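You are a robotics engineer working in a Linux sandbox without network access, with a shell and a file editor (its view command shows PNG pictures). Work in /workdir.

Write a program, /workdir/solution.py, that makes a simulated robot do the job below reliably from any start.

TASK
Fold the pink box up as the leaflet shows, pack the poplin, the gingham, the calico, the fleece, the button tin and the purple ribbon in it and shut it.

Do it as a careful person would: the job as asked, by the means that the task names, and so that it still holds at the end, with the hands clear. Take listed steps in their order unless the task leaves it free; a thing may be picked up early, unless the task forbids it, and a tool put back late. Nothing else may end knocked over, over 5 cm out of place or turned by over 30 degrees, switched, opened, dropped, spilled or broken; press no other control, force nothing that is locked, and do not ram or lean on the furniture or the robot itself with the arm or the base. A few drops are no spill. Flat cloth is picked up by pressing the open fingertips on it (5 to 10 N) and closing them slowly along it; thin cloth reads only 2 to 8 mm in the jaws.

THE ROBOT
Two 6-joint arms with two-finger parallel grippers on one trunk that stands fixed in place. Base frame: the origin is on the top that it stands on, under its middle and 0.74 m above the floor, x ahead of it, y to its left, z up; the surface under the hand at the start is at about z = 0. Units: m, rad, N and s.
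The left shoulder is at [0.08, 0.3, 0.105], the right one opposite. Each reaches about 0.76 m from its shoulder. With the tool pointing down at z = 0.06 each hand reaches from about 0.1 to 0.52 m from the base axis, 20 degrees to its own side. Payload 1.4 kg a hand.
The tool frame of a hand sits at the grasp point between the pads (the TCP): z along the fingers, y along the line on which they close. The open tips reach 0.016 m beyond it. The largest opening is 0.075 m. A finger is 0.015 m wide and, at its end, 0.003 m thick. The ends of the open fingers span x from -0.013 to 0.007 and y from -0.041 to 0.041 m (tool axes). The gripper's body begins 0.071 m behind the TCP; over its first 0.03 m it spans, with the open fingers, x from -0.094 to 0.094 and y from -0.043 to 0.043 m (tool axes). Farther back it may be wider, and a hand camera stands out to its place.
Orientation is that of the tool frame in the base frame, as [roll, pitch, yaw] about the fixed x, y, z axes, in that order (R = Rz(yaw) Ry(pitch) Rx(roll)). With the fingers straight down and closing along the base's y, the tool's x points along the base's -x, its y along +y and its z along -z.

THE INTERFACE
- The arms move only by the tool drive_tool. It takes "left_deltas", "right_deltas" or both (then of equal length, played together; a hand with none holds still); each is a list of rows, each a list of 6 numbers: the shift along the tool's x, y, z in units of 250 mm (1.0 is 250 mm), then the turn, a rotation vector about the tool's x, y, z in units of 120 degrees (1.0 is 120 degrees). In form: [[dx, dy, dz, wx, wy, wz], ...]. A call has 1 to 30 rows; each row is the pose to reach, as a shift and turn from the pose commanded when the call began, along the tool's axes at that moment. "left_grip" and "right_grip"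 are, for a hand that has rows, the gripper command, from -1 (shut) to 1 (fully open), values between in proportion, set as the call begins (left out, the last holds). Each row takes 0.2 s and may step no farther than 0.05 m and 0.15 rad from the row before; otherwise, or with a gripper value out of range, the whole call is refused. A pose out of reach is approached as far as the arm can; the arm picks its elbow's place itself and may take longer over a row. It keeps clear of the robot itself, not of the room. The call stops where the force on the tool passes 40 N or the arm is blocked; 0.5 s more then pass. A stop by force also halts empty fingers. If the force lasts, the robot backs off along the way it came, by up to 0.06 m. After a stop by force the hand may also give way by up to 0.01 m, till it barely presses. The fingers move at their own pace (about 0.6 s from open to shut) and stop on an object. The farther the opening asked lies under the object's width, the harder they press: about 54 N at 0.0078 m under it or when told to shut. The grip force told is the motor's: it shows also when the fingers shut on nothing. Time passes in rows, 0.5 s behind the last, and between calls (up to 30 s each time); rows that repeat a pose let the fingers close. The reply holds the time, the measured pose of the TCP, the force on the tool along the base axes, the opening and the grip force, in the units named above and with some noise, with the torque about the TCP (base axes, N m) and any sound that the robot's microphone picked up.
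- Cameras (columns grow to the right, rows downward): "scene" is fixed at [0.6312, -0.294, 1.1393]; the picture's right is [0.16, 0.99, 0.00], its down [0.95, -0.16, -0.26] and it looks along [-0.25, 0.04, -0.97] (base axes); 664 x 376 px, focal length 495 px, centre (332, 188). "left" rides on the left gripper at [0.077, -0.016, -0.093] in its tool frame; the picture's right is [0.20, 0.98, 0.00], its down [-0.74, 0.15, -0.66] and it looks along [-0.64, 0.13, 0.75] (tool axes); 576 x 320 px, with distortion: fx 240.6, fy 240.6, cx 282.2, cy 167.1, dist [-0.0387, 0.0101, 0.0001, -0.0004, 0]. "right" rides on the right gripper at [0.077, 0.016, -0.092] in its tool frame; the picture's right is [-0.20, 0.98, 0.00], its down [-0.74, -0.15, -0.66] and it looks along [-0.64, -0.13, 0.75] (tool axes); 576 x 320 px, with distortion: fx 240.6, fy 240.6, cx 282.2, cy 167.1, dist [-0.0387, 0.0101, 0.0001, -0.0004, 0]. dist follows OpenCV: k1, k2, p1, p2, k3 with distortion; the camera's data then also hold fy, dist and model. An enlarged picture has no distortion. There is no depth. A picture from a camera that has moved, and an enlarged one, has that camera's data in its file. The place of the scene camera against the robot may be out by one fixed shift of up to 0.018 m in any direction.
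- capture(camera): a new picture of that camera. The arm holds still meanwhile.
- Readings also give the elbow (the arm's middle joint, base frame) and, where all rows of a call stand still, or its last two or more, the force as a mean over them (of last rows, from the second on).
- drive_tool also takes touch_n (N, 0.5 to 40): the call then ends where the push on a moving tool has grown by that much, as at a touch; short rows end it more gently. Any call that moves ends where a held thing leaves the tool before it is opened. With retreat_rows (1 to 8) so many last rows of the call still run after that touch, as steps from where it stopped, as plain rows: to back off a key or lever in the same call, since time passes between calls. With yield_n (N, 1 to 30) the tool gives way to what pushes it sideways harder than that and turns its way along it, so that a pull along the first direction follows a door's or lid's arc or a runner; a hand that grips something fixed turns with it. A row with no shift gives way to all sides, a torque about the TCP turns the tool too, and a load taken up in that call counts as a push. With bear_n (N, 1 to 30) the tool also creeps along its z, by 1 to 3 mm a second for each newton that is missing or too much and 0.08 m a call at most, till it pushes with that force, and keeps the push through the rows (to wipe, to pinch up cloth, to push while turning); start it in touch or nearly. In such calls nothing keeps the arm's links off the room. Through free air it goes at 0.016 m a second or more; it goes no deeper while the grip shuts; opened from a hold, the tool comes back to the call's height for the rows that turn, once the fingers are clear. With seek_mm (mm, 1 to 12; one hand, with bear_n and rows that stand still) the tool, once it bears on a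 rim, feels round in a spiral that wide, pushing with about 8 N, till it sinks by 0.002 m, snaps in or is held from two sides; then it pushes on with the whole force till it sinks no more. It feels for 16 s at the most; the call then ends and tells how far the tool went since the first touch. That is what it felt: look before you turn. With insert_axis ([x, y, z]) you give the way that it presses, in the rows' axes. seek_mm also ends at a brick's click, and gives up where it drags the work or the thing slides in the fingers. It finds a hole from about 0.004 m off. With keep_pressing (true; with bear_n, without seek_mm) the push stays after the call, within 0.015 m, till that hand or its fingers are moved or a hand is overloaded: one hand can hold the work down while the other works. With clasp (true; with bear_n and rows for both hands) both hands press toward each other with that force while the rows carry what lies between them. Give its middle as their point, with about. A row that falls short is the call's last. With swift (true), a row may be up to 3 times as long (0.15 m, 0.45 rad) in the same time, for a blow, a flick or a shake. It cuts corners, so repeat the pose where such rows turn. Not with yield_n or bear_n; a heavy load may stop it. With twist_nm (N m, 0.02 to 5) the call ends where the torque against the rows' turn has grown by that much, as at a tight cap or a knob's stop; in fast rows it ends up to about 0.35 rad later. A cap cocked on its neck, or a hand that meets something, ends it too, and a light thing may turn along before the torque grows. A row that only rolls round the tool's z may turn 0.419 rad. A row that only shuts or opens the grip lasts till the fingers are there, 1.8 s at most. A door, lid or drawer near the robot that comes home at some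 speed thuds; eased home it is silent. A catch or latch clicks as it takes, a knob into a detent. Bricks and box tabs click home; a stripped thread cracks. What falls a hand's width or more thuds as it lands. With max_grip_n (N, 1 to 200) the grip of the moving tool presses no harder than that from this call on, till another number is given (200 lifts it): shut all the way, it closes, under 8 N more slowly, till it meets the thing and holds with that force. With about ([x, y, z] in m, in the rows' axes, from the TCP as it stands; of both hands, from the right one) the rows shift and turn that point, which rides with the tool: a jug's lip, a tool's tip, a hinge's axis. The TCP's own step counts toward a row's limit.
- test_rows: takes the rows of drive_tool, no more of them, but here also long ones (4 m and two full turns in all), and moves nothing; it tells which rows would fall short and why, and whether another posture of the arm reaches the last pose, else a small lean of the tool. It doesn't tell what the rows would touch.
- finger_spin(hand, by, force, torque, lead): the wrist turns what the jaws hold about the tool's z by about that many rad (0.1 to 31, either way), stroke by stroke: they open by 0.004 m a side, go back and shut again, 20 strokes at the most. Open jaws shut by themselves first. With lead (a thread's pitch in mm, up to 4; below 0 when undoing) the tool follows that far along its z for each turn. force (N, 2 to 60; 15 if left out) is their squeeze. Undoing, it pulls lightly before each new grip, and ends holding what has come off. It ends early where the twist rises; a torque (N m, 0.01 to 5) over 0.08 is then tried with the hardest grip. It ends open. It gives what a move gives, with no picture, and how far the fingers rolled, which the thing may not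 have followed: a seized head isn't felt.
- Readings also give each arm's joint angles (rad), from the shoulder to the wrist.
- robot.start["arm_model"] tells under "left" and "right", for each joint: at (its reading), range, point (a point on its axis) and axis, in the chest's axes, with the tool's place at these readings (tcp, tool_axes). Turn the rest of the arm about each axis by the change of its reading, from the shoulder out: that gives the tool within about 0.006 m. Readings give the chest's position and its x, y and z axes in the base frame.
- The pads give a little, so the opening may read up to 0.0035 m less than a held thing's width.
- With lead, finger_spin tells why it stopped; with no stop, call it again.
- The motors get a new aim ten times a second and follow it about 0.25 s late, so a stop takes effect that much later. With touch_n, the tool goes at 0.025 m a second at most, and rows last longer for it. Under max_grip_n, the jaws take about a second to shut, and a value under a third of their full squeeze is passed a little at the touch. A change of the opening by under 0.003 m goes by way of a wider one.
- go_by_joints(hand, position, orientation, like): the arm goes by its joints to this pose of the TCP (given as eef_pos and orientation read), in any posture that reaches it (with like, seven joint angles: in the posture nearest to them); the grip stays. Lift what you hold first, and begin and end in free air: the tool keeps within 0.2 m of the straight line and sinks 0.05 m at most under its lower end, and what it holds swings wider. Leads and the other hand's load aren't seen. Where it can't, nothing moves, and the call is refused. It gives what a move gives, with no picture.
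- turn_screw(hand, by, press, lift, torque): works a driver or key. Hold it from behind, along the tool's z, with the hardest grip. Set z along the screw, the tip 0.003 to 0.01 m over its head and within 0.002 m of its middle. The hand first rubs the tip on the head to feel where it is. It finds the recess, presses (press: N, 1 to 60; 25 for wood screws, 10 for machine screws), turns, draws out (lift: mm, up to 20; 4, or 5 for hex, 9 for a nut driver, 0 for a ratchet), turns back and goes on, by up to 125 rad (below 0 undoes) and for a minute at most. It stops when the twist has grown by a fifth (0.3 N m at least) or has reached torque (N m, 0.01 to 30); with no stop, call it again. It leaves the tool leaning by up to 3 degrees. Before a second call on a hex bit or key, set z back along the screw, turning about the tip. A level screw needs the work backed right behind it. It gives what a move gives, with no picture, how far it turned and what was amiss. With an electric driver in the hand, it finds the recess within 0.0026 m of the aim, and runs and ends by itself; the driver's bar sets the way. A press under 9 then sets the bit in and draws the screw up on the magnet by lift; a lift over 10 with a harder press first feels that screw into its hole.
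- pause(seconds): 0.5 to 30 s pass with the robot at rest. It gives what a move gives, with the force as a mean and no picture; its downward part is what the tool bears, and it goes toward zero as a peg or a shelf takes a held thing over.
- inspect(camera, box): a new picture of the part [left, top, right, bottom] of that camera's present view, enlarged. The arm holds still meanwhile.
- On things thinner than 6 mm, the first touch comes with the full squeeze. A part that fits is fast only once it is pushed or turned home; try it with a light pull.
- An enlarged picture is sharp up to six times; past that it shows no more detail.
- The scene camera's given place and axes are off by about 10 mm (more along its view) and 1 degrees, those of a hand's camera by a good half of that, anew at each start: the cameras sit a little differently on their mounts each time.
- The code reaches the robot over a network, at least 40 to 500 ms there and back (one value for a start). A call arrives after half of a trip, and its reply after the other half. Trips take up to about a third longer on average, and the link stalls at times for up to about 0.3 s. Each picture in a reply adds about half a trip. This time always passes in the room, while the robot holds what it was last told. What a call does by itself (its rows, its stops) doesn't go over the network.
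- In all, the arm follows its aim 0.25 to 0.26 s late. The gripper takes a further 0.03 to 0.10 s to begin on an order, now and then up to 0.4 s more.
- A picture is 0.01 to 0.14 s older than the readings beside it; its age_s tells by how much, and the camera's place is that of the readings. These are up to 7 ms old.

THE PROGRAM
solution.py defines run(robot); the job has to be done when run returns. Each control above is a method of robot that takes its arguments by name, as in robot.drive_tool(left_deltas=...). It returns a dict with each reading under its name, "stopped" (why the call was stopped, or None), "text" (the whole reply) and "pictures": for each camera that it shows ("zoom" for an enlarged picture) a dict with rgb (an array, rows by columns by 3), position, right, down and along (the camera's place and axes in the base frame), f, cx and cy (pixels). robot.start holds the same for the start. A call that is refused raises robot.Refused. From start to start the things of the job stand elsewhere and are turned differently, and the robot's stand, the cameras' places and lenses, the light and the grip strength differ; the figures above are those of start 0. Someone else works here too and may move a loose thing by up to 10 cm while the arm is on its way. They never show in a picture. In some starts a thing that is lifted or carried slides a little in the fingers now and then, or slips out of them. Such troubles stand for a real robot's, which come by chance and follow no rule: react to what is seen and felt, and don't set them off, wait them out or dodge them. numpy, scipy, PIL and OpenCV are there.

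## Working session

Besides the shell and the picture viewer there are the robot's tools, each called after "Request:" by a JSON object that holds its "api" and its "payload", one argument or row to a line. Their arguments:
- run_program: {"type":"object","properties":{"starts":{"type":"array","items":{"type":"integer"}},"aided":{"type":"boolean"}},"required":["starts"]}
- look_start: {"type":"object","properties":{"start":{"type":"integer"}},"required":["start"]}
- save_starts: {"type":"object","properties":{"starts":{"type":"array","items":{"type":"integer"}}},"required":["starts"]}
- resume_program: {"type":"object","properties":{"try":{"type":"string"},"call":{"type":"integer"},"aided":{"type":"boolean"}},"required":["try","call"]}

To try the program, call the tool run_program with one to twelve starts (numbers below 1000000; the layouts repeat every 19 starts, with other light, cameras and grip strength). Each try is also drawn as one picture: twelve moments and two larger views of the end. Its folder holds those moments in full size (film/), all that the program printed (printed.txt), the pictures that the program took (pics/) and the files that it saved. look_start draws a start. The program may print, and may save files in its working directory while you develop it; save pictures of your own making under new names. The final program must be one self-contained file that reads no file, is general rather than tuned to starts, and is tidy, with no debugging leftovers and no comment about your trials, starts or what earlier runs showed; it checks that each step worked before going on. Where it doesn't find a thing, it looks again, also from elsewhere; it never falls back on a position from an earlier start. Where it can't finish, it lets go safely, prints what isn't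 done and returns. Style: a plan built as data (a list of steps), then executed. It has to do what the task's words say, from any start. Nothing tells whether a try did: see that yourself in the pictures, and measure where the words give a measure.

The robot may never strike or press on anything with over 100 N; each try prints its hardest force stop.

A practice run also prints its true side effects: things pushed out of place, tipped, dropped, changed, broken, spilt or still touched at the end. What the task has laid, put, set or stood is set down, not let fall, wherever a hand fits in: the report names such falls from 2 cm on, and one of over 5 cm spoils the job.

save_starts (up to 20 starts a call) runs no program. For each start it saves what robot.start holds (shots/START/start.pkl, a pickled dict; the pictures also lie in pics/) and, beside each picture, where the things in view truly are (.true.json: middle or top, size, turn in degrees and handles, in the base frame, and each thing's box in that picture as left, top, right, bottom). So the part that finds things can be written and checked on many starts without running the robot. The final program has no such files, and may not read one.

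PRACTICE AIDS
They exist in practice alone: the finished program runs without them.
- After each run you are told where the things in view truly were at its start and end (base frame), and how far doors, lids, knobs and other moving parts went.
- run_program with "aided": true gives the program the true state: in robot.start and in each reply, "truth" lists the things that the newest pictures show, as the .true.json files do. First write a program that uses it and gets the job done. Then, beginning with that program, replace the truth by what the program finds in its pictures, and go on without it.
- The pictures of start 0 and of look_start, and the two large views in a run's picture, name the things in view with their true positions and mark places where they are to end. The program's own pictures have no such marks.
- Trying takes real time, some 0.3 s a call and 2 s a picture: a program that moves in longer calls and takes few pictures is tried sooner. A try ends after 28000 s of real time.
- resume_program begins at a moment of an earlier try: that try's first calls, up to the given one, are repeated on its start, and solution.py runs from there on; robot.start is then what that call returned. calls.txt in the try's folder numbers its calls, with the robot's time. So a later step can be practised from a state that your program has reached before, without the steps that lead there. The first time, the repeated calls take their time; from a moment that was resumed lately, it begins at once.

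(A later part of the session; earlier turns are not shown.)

View /workdir/pics/a.png

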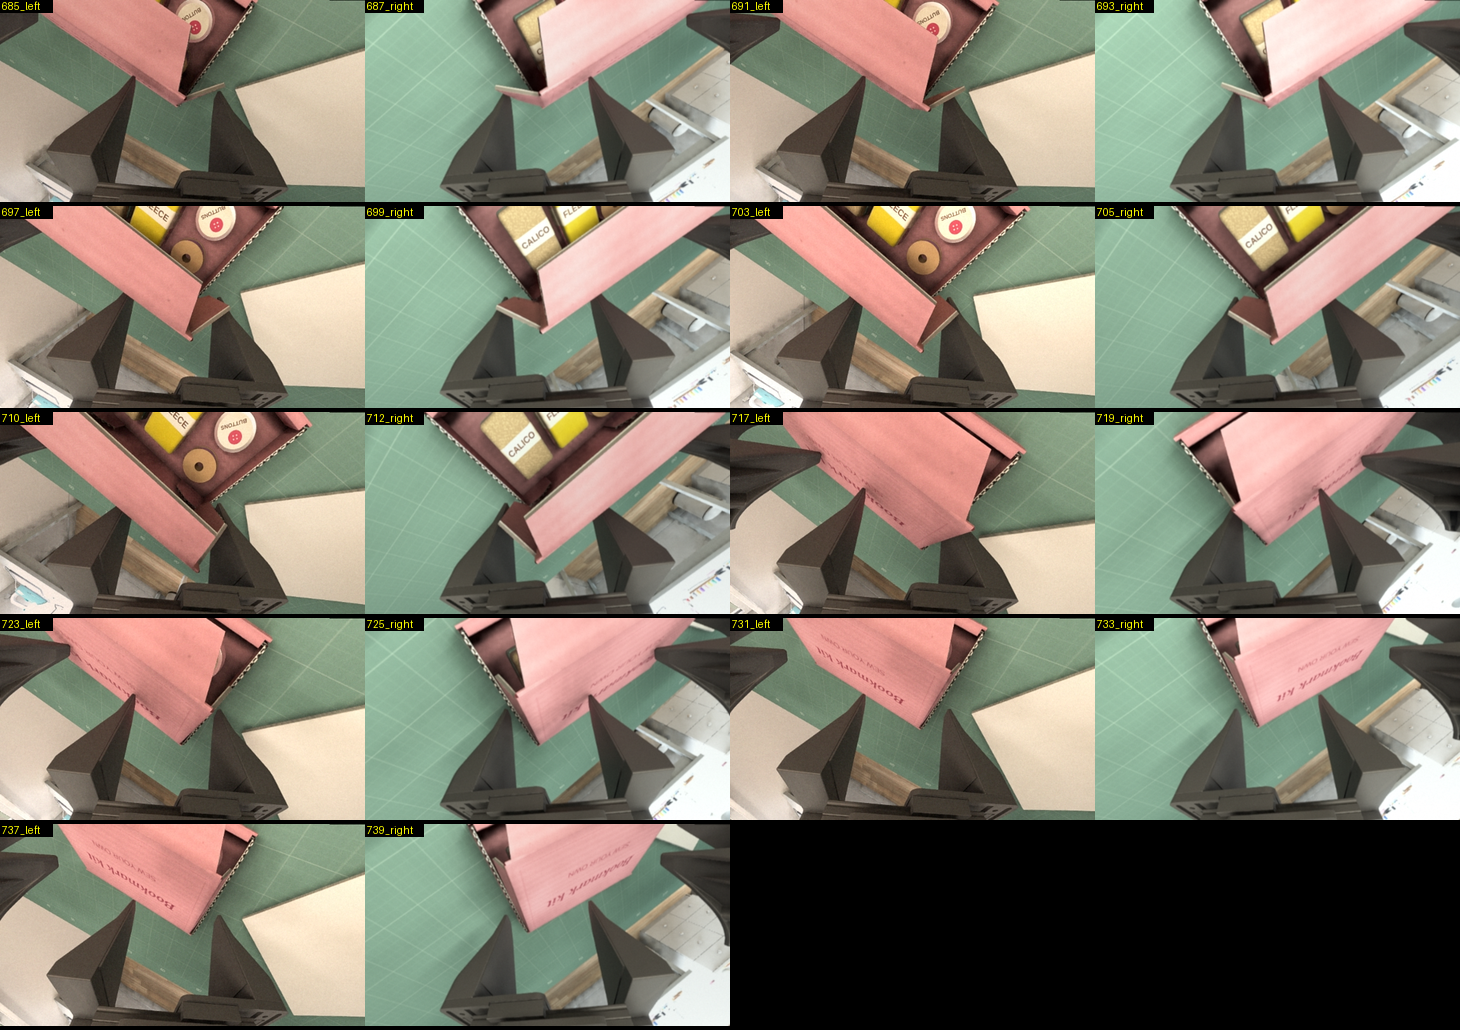

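```bash
cd /workdir && ls . src dev && cat src/a_geometry.py src/b_arm.py
```

```text
.:
__pycache__
dev
pics
runs
shots
solution.py
src
start0

dev:
cal1.pkl
cal1.py
cal2.py
cal3.py
cal4.py
cal5.py
cal6.py
clash.py
dry.py
e1.py
e2.py
e3.py
e4.py
e5.py
e6.py
e7.py
ed.py
fitk.py
harness.py
last.sh
lg.sh
lib0.py
lib1.py
load.py
mk.sh
p0.py
p1.py
p2.py
p3.py
p4.py
p5.py
rect1.py
sheet.py
st.py
t1.py
t2.py
top.py
x1.py
x2.py
x3.py
y1.py
y2.py
y3.py
y4.py
y5.py
y6.py
z1.py
z2.py
z3.py
z4.py
z5.py
z6.py
z7.py

src:
a_geometry.py
b_arm.py
c_picture.py
d_box.py
e_calibrate.py
f_job.py
import itertools

import cv2
import numpy as np
from scipy.ndimage import map_coordinates
from scipy.optimize import least_squares
from scipy.spatial.transform import Rotation

# ---------------------------------------------------------------- geometry
# Poses are 4 x 4 matrices in metres. Angles are in degrees, but for the arms' joints.

MM = 1e-3
DEG = np.pi / 180
X, Y, Z = np.eye(3)


class Failed(Exception):
    """A step did not have its effect, or cannot be carried out."""


def vec(*parts):
    return np.array(parts, float)


def mm(*parts):
    return vec(*parts) * MM


def norm(v):
    return np.linalg.norm(v, axis=-1)


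def unit(v):
    return v / (norm(v)[..., None] + 1e-12)


def rot(rotvec):
    """The rotation matrix of a rotation vector given in degrees."""
    return cv2.Rodrigues(np.asarray(rotvec, float) * DEG)[0]


def rotvec(R):
    return Rotation.from_matrix(R).as_rotvec() / DEG


def pose(p=(0, 0, 0), R=np.eye(3)):
    T = np.eye(4)
    T[:3, :3], T[:3, 3] = R, p
    return T


def inv(T):
    return pose(-T[:3, :3].T @ T[:3, 3], T[:3, :3].T)


def apply(T, points):
    return points @ T[:3, :3].T + T[:3, 3]


def turned(point, turn):
    """The motion that turns by a rotation vector about a point."""
    R = rot(turn)
    return pose(point - R @ point, R)


def flat(x, y, yaw):
    return pose((x, y, 0), rot(Z * yaw))


def yaw_of(T):
    return np.arctan2(T[1, 0], T[0, 0]) / DEG


def wrap(angle, period=360):
    return (angle + period / 2) % period - period / 2


def axes_along(z, x):
    z = unit(z)
    x = unit(x - z * (z @ x))
    return np.c_[x, np.cross(z, x), z]


def between(A, B, t):
    return pose(A[:3, 3] + t * (B[:3, 3] - A[:3, 3]), A[:3, :3] @ rot(t * rotvec(A[:3, :3].T @ B[:3, :3])))


def apart(A, B):
    """How far two poses differ: metres and degrees."""
    return norm(A[:3, 3] - B[:3, 3]), norm(rotvec(A[:3, :3].T @ B[:3, :3]))


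# ---------------------------------------------------------------- the arms

UPPER, FORE, WRIST, TOOL = vec(0, 0, 0.264), vec(-0.06, 0, 0.245), vec(0, 0, 0.074), vec(0.044, 0, 0.1663)
JOINT_LOW = vec(-2.58, -1.53, 0.45, -1.53, -1.53, -2.05)
JOINT_HIGH = vec(2.58, 2.05, 3.05, 1.53, 1.53, 2.05)
STIFFNESS = vec(80, 80, 80, 10, 10, 10)             # N m / rad of the motors
FLEX = vec(0, 0.045, 0.03, 0.45, 0.6, 0) * DEG      # rad / N m that the readings don't show
DOWN = np.diag([-1.0, 1, -1])
TIP = mm(0, 0, 16)
OPEN = 75
HAND_HULL = mm(*[(x, s * y, z) for s in (-1, 1) for x, y, z in
                 ((0, 41, 16), (94, 43, -70), (-94, 43, -50), (110, 20, -90), (0, 65, -55))])


def tip_at(point, R, tip=TIP):
    """The pose of the TCP that puts a point of the tool at a place."""
    return pose(point - R @ tip, R)


class Arm:
    """One arm's kinematics, with what the calibration finds out about it."""

    def __init__(self, side, start):
        self.side = side
        self.foot = vec(0.06, 0.3 if side == "left" else -0.3, 0.1049)
        self.base = np.eye(4)
        self.offset = np.zeros(6)
        self.read(start)
        self.command = self.reading
        self.goal = self.now
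        self.mount = inv(self.reading) @ Picture(start["pictures"][side]).camera

    def read(self, reply):
        get = lambda name: reply[f"{self.side}_{name}"]
        self.reading = pose(get("eef_pos"), Rotation.from_euler("xyz", get("orientation")).as_matrix())
        self.force = vec(*reply.get(f"{self.side}_mean force", get("force")))
        self.torque = vec(*get("torque"))
        self.gap = get("finger_gap") / MM

    def chain(self, q):
        """A point on each joint's axis, these axes, and the pose of the TCP."""
        q = q / DEG
        swing = rot(Z * q[0])
        upper, fore, wrist = (swing @ rot(Y * a) for a in np.cumsum(q[1:4]))
        R = wrist @ rot(X * q[4]) @ rot(Z * q[5])
        points = np.cumsum([self.foot, 0.02 * swing[:, 0], upper @ UPPER, fore @ FORE, wrist @ WRIST, R @ TOOL], 0)
        return points, np.array([Z, *[swing[:, 1]] * 3, wrist[:, 0], R[:, 2]]), pose(points[5], R)

    def solve(self, T):
        """The joint angles for a pose as it is read; out of reach, the elbow goes past its range."""
        p = apply(T, -TOOL) - self.foot
        swing = np.arctan2(p[1], p[0])
        M = rot(-Z * swing / DEG) @ T[:3, :3]
        pitch = (np.arctan2(M[0, 2], M[2, 2]) + 0.5) % (2 * np.pi) - 0.5
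        r, z = np.hypot(p[0], p[1]) - 0.02 - WRIST[2] * np.sin(pitch), p[2] - WRIST[2] * np.cos(pitch)
        a, b = UPPER[2], np.hypot(FORE[0], FORE[2])
        bend = np.arccos(np.clip((r * r + z * z - a * a - b * b) / (2 * a * b), -1, 1))
        shoulder = np.arctan2(r, z) - np.arctan2(b * np.sin(bend), a + b * np.cos(bend))
        elbow = bend - np.arctan2(FORE[0], FORE[2])
        return vec(swing, shoulder, elbow, pitch - shoulder - elbow,
                   -np.arcsin(np.clip(M[1, 2], -1, 1)), np.arctan2(M[1, 0], M[1, 1]))

    def sag(self, q):
        """How far the links' weight bends each joint beyond its reading."""
        points, axes, T = self.chain(q)
        masses = vec(0, 1.4, 1.0, 0.45, 0.4, 0.7)
        centres = np.array([points[0], points[1:3].mean(0), points[2:4].mean(0), points[4],
                            apply(T, -TOOL[2] * Z), apply(T, vec(0.008, 0, -0.09))])
        beyond = lambda v: np.cumsum(v[::-1], 0)[::-1]
        levers = beyond(masses[:, None] * centres) - beyond(masses)[:, None] * points
        return FLEX * 9.81 * (axes[:, 1] * levers[:, 0] - axes[:, 0] * levers[:, 1])

    def true_pose(self, q):
        return self.base @ self.chain(q + self.offset + self.sag(q))[2]

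    def joints(self, T):
        """The joint readings at which the TCP truly stands at a pose."""
        q = self.solve(inv(self.base) @ T) - self.offset
        return q - self.sag(q)

    def slack(self, T):
        """How far the nearest joint is from its end at a pose (rad; below 0 it is out of reach)."""
        q = self.joints(T)
        return min((q - JOINT_LOW).min(), (JOINT_HIGH - q).min())

    def pressing(self, T, force, tip=TIP):
        """The pose to command so that the soft joints, held at T, push with that force."""
        q = self.joints(T)
        points, axes, tool = self.chain(q)
        return self.true_pose(q + np.cross(axes, apply(tool, tip) - points) @ force / STIFFNESS)

    @property
    def now(self):
        return self.true_pose(self.solve(self.reading))

    def swing_to(self, start, end):
        """A way between two poses along which all joints turn evenly."""
        a, b = self.joints(start), self.joints(end)
        count = int(np.abs(b - a).max() / 0.08) + 1
        return [self.true_pose(a + (b - a) * i / count) for i in range(1, count)] + [end]


class Body:
    """Moves the hands along true poses, and takes pictures."""

    def __init__(self, robot):
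        self.robot = robot
        self.left, self.right = self.arms = Arm("left", robot.start), Arm("right", robot.start)
        self.heard = ""
        self.scene_camera = Picture(robot.start["pictures"]["scene"]).camera

    def read(self, reply):
        for arm in self.arms:
            arm.read(reply)
        self.heard += "".join(line for line in reply["text"].splitlines() if "click" in line)

    def move(self, arm, way, gap=None, **options):
        """Take one hand through the poses. False if it was cut short."""
        if gap is not None:
            options[f"{arm.side}_grip"] = float(2 * gap / OPEN - 1)
        return self.move_together([arm], [[T] for T in way], **options)

    def move_together(self, arms, way, step=40, turn=7.5, rest=0, **options):
        """The way lists a pose for each of the arms; a row takes at most step mm and turn degrees."""
        rows, last = [], [arm.goal for arm in arms]
        for poses in way:
            shift, angle = np.max([apart(A, B) for A, B in zip(last, poses)], 0)
            count = int(max(shift / (step * MM), angle / turn) * 0.999) + 1
            rows += [[between(A, B, (i + 1) / count) for A, B in zip(last, poses)] for i in range(count)]
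            last = poses
        rows += [last] * rest
        for arm, poses in zip(arms, zip(*rows)):
            if min(arm.slack(T) for T in poses) < min(0, arm.slack(arm.goal)) - 1e-6:
                raise Failed(f"a place is out of the {arm.side} arm's reach")
        for first in range(0, len(rows), 30):
            for arm, poses in zip(arms, zip(*rows[first:first + 30])):
                commands = [arm.chain(arm.joints(T))[2] for T in poses]
                deltas = [inv(arm.command) @ T for T in commands]
                options[f"{arm.side}_deltas"] = [np.r_[T[:3, 3] / 0.25, rotvec(T[:3, :3]) / 120].tolist() for T in deltas]
                arm.command, arm.goal = commands[-1], poses[-1]
            reply = self.robot.drive_tool(**options)
            self.read(reply)
            if reply["stopped"] or "out of reach" in reply["text"]:
                for arm in self.arms if reply["stopped"] else arms:
                    arm.command, arm.goal = arm.reading, arm.now
                return False
        return True

    def grip(self, arm, gap, **options):
        self.move(arm, [], gap=gap, rest=4, **options)
        return arm.gap

    def travel(self, arm, T, above=60, **options):
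        """Go to a pose through the free air, the whole hand staying so many mm above the table."""
        height = lambda P: apply(P, HAND_HULL)[:, 2].min()
        ends = [pose(Z * max(0, above * MM - height(P))) @ P for P in (arm.goal, T)]
        way = [self.within_reach(arm, pose(Z * max(0, above * MM - height(P))) @ P)
               for P in [ends[0]] + arm.swing_to(*ends)]
        if not self.move(arm, thin_out(arm.goal, way + [T]), **options):
            raise Failed(f"the {arm.side} arm was stopped on its way")

    @staticmethod
    def within_reach(arm, T):
        """The pose, leant outward about the fingertips as far as the arm needs it."""
        tip = apply(T, TIP)
        across = unit(np.cross(apply(T, -TOOL) - arm.foot, Z))
        leant = (turned(tip, across * lean) @ T for lean in range(0, 60, 2))
        return next((P for P in leant if arm.slack(P) > 0.02), T)

    def picture(self, arm=None):
        name = arm.side if arm else "scene"
        if arm:
            self.read(self.robot.pause(seconds=0.5))
        picture = Picture(self.robot.capture(camera=name)["pictures"][name])
        if arm:
            picture.joints = arm.solve(arm.reading)
        picture.camera = arm.now @ arm.mount if arm else self.scene_camera
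        return picture


def thin_out(start, way):
    """Leave out the poses of a way that one row can skip."""
    kept = [start]
    for T, following in zip(way, way[1:]):
        shift, angle = apart(kept[-1], following)
        if shift > 0.03 or angle > 7:
            kept.append(T)
    return kept[1:] + way[-1:]
```

```bash
cd /workdir && cat src/c_picture.py src/d_box.py
```

```text
# ---------------------------------------------------------------- pictures

def sample(image, pixels):
    return map_coordinates(image, [pixels[..., 1], pixels[..., 0]], order=1, mode="nearest")


def blur(image, sigma):
    return cv2.GaussianBlur(image, (0, 0), sigma)


def grow(mask, size):
    return cv2.dilate(mask.astype(np.uint8), np.ones((size, size), np.uint8)) > 0


class Picture:
    """A picture freed of distortion, its camera's pose, and what its colours tell."""

    def __init__(self, data):
        self.f, self.centre = data["f"], vec(data["cx"], data["cy"]) - 0.5
        left, _, right = np.linalg.svd(np.c_[data["right"], data["down"], data["along"]])
        self.camera = pose(data["position"], left @ right)
        self.joints = None
        rgb = np.asarray(data["rgb"], np.float32)
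        if data.get("dist") is not None:
            lens = lambda fy: vec((self.f, 0, self.centre[0]), (0, fy, self.centre[1]), (0, 0, 1))
            rgb = cv2.undistort(rgb, lens(data["fy"]), vec(*data["dist"]), None, lens(self.f))
        self.rgb = rgb
        r, g, b = cv2.split(blur(rgb, 0.8))
        total = r + g + b + 30
        self.light = np.log(total)
        self.rosy = r + b - 2 * g
        self.pink = (self.rosy > 0.05 * total) & (r > b)
        self.green = (g - r > 0.035 * total) & (g >= b)
        smooth = cv2.blur(rgb, (5, 5))
        top, colour = smooth.max(2), np.ptp(smooth, axis=2)
        overhead = self.camera[2, 3] > 0.7
        robot = ((top < 125) & (colour < 14)) | (overhead & (colour < 0.13 * top))
        self.hidden = np.float32(grow(~grow(~robot, 5), 11 if overhead else 15))
        self.evidence = (2 * np.float32(self.pink) - 1) * (1 - self.hidden)

    def project(self, points):
        """The pixels of the points, and their depths."""
        local = apply(inv(self.camera), points)
        depth = np.maximum(local[..., 2], 1e-3)
        return self.centre + self.f * local[..., :2] / depth[..., None], depth

    def rays(self, pixels):
        local = np.concatenate([(pixels - self.centre) / self.f, np.ones_like(pixels[..., :1])], -1)
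        return local @ self.camera[:3, :3].T

    def shows(self, pixels):
        inside = ((pixels > 4) & (pixels < vec(*self.light.shape[::-1]) - 5)).all(-1)
        return inside & (sample(self.hidden, pixels) < 0.5)

    def from_above(self, image, corner, size, cell, height=0.0):
        """The image laid on a level plane: columns along x and rows along y, from that corner."""
        corners = vec((0, 0), (1, 0), (1, 1), (0, 1)) * size
        pixels = self.project(np.c_[corner + corners * cell, [height] * 4])[0]
        warp = cv2.getPerspectiveTransform(np.float32(pixels), np.float32(corners))
        return cv2.warpPerspective(np.float32(image), warp, tuple(size))


# ---------------------------------------------------------------- the box
# The box's frame: the origin under the middle of its floor, x to its right, y toward the lid, z up.

CARD = 3 * MM


def mirrored(half):
    return half + [(-x, y) for x, y in half[::-1]]


def panel_table():
    """name: (parent, a point of the crease, the way the panel runs from it, outline), flat and in mm."""
    table = {
        "floor": (None, (0, 0), (0, 1), mirrored([(101.5, -71.6), (101.5, 71.6)])),
        "front wall": ("floor", (0, -71.6), (0, -1), mirrored([(103, -110.6), (103, -71.6)])),
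        "wall top": ("front wall", (0, -110.6), (0, -1), mirrored([(99, -117.2), (99, -110.6)])),
        "inner wall": ("wall top", (0, -117.2), (0, -1), mirrored(
            [(38.8, -154), (38.8, -156.8), (73.5, -156.8), (73.5, -154), (95.8, -154), (98.8, -117.2)])),
        "back wall": ("floor", (0, 71.6), (0, 1), mirrored([(102, 71.6), (102, 110.3)])),
        "lid": ("back wall", (0, 110.3), (0, 1), mirrored([(97.4, 110.3), (97.4, 243.4)])),
        "flap": ("lid", (0, 243.4), (0, 1), mirrored([(92.6, 243.4), (80.2, 275.4)])),
    }
    for side, s in (("left", -1), ("right", 1)):
        for name, parent, point, way, outline in (
                ("side", "floor", (101.5, 0), (1, 0), [(101.5, -68.2), (140.7, -68.2), (140.7, 68.2), (101.5, 68.2)]),
                ("front ear", f"{side} side", (122, -68.2), (0, -1),
                 [(105.2, -68.2), (105.2, -117.6), (129, -117.6), (138.8, -98.4), (138.8, -68.2)]),
                ("back ear", f"{side} side", (122, 68.2), (0, 1),
                 [(138.8, 68.2), (138.8, 95.4), (128.6, 115.4), (105.2, 115.4), (105.2, 68.2)]),
                ("wing", "lid", (96.8, 180), (1, 0), [(96.8, 119), (109.4, 124), (116.4, 131), (122.3, 140.2),
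                                                      (128.1, 152), (128.1, 225.6), (96.8, 238.7)])):
            table[f"{side} {name}"] = (parent, (s * point[0], point[1]), (s * way[0], way[1]),
                                       [(s * x, y) for x, y in outline[::s]])
    return table


class Panel:
    def __init__(self, name, parent, point, way, outline):
        self.name, self.parent = name, parent
        self.crease = mm(*point, 1.5)
        self.way = vec(*way, 0)
        self.axis = np.cross(self.way, Z)
        self.outline = mm(*[(x, y, 1.5) for x, y in outline])
        rim, along = [], []
        for a, b in zip(self.outline, np.roll(self.outline, -1, 0)):
            length = norm(b - a)
            for d in np.linspace(3 * MM, length - 3 * MM, int(length / (5 * MM))) if length > 9 * MM else []:
                rim.append(a + d * unit(b - a))
                along.append(unit(b - a))
        self.rim, self.along = np.array(rim), np.array(along)


PANELS = {name: Panel(name, *entry) for name, entry in panel_table().items()}


def lineage(name):
    return [] if name is None else [name] + lineage(PANELS[name].parent)


def in_front(camera, corners):
    """The part of a polygon that lies in front of a camera."""
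    depth = apply(inv(camera), corners)[:, 2] - 0.02
    if depth.min() > 0:
        return corners
    kept = []
    for a, b, da, db in zip(corners, np.roll(corners, -1, 0), depth, np.roll(depth, -1)):
        kept += [a] * int(da > 0) + ([a + (b - a) * da / (da - db)] if da * db < 0 else [])
    return np.array(kept)


class Box:
    """Where the box is believed to lie, and how far each crease is folded."""

    def __init__(self, T, angles=None):
        self.T = T
        self.angles = dict(angles or dict.fromkeys(PANELS, 0.0))

    def changed(self, angles):
        return Box(self.T, {**self.angles, **angles})

    def frames(self):
        """For each panel, the motion from its place in the flat blank to where it is."""
        frames = {None: self.T}
        for name, panel in PANELS.items():
            frames[name] = frames[panel.parent] @ turned(panel.crease, panel.axis * self.angles[name])
        return frames

    def cover(self, picture, frames=None):
        """The part of a picture that the box should cover."""
        frames = frames or self.frames()
        mask = np.zeros(picture.light.shape, np.float32)
        for name, panel in PANELS.items():
            for face in (-CARD / 2, CARD / 2):
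                corners = in_front(picture.camera, apply(frames[name], panel.outline + face * Z))
                if len(corners) > 2:
                    cv2.fillPoly(mask, [np.int32(16 * picture.project(corners)[0])], 1, shift=4)
        return mask

    def agreement(self, pictures):
        """How many pixels the box would cover that are pink, less those that are not."""
        frames = self.frames()
        return sum(float(np.vdot(picture.evidence, self.cover(picture, frames))) for picture in pictures)

    def outline_matches(self, picture, reach):
        """Points of the box's outline, each with the plane through the camera of the edge seen near it."""
        frames = self.frames()
        names = np.concatenate([[name] * len(panel.rim) for name, panel in PANELS.items()])
        middle = np.vstack([apply(frames[name], panel.rim) for name, panel in PANELS.items()])
        along = np.vstack([panel.along @ frames[name][:3, :3].T for name, panel in PANELS.items()])
        face = np.vstack([np.tile(frames[name][:3, 2], (len(panel.rim), 1)) for name, panel in PANELS.items()])
        eye = picture.camera[:3, 3]
        out = unit(np.cross(along, middle - eye))
        out *= np.sign((out * np.cross(along, face)).sum(1))[:, None]
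        points = middle + face * np.sign((out * face).sum(1))[:, None] * CARD / 2
        pixels, depth = picture.project(points)
        across = unit((out @ picture.camera[:3, :3])[:, :2])
        beside = lambda offsets: pixels[:, None] + offsets[None, :, None] * across[:, None]
        free = sample(self.cover(picture, frames), beside(vec(2, 3.5, 5))).max(1) < 0.5
        offsets = np.arange(-reach - 1, reach + 1.1, 0.5)
        profile = sample(picture.rosy, beside(offsets))
        drop, offsets = profile[:, :-4] - profile[:, 4:], offsets[2:-2]
        best = drop.max(1)
        weight = np.maximum(drop - 0.4 * best[:, None], 0) * (abs(offsets - offsets[drop.argmax(1)][:, None]) < 2.6)
        shift = (weight * offsets).sum(1) / (weight.sum(1) + 1e-9)
        seen = pixels + across * shift[:, None]
        good = free & picture.shows(pixels) & picture.shows(seen) & (best > 15) & (abs(shift) < reach - 1) & (depth > 0.03)
        planes = np.c_[across, -(across * (seen - picture.centre)).sum(1) / picture.f] * (picture.f / depth)[:, None]
        return names[good], points[good], planes[good]

    def stepped(self, x, creases):
        """The box shifted (mm) and turned along its own axes, and with the creases folded further."""
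        return Box(self.T @ pose(x[:3] * MM, rot(x[3:6])),
                   {**self.angles, **{name: self.angles[name] + d for name, d in zip(creases, x[6:])}})

    def fitted(self, pictures, doubt, moved=10):
        """The box as the pictures show it. doubt tells how far each crease may be off, moved how far the box."""
        creases = list(doubt)
        spread = np.r_[moved, moved, 0.3, 0.15, 0.15, moved / 3, list(doubt.values())]
        x = np.zeros(len(spread))
        for size in (1, 1, 0.5, 0.25, 0.12):
            for i in np.flatnonzero(spread * size > 1):
                trials = [x + np.eye(len(x))[i] * spread[i] * size * k for k in (0, -0.5, 0.5, -1, 1)]
                x = max(trials, key=lambda t: self.stepped(t, creases).agreement(pictures) - 10 * norm(t / spread) ** 2)
        for reach in (12, 8, 6, 4, 4):
            box = self.stepped(x, creases)
            rows, errors = map(np.concatenate, zip(*[box.equations(picture, creases, reach) for picture in pictures]))
            change = np.zeros(len(x))
            for _ in range(6):
                weights = 0.2 / (1 + ((errors + rows @ change) * 4 / reach) ** 2)
                normal = rows.T @ (weights[:, None] * rows) + np.diag(spread ** -2.0)
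                change = -np.linalg.solve(normal, rows.T @ (weights * errors) + x / spread ** 2)
            x = x + change
        box = self.stepped(x, creases)
        box.support = int((abs(errors + rows @ change) < 1.5).sum())
        box.doubt = dict(zip(["x", "y", "z", "roll", "pitch", "yaw"] + creases, np.diag(np.linalg.inv(normal)) ** 0.5))
        return box

    def equations(self, picture, creases, reach):
        """The misfit of each matched point in pixels, and how it changes with each number of stepped()."""
        names, points, planes = self.outline_matches(picture, reach)
        normals = planes @ picture.camera[:3, :3].T
        frames = self.frames()
        columns = [normals @ self.T[:3, :3] * MM, np.cross(points - self.T[:3, 3], normals) @ self.T[:3, :3] * DEG]
        for name in creases:
            moves = np.isin(names, [other for other in PANELS if name in lineage(other)])
            lever = points - apply(frames[name], PANELS[name].crease)
            columns.append((moves * (np.cross(lever, normals) @ frames[name][:3, :3] @ PANELS[name].axis) * DEG)[:, None])
        return np.hstack(columns), (normals * (points - picture.camera[:3, 3])).sum(1)
```

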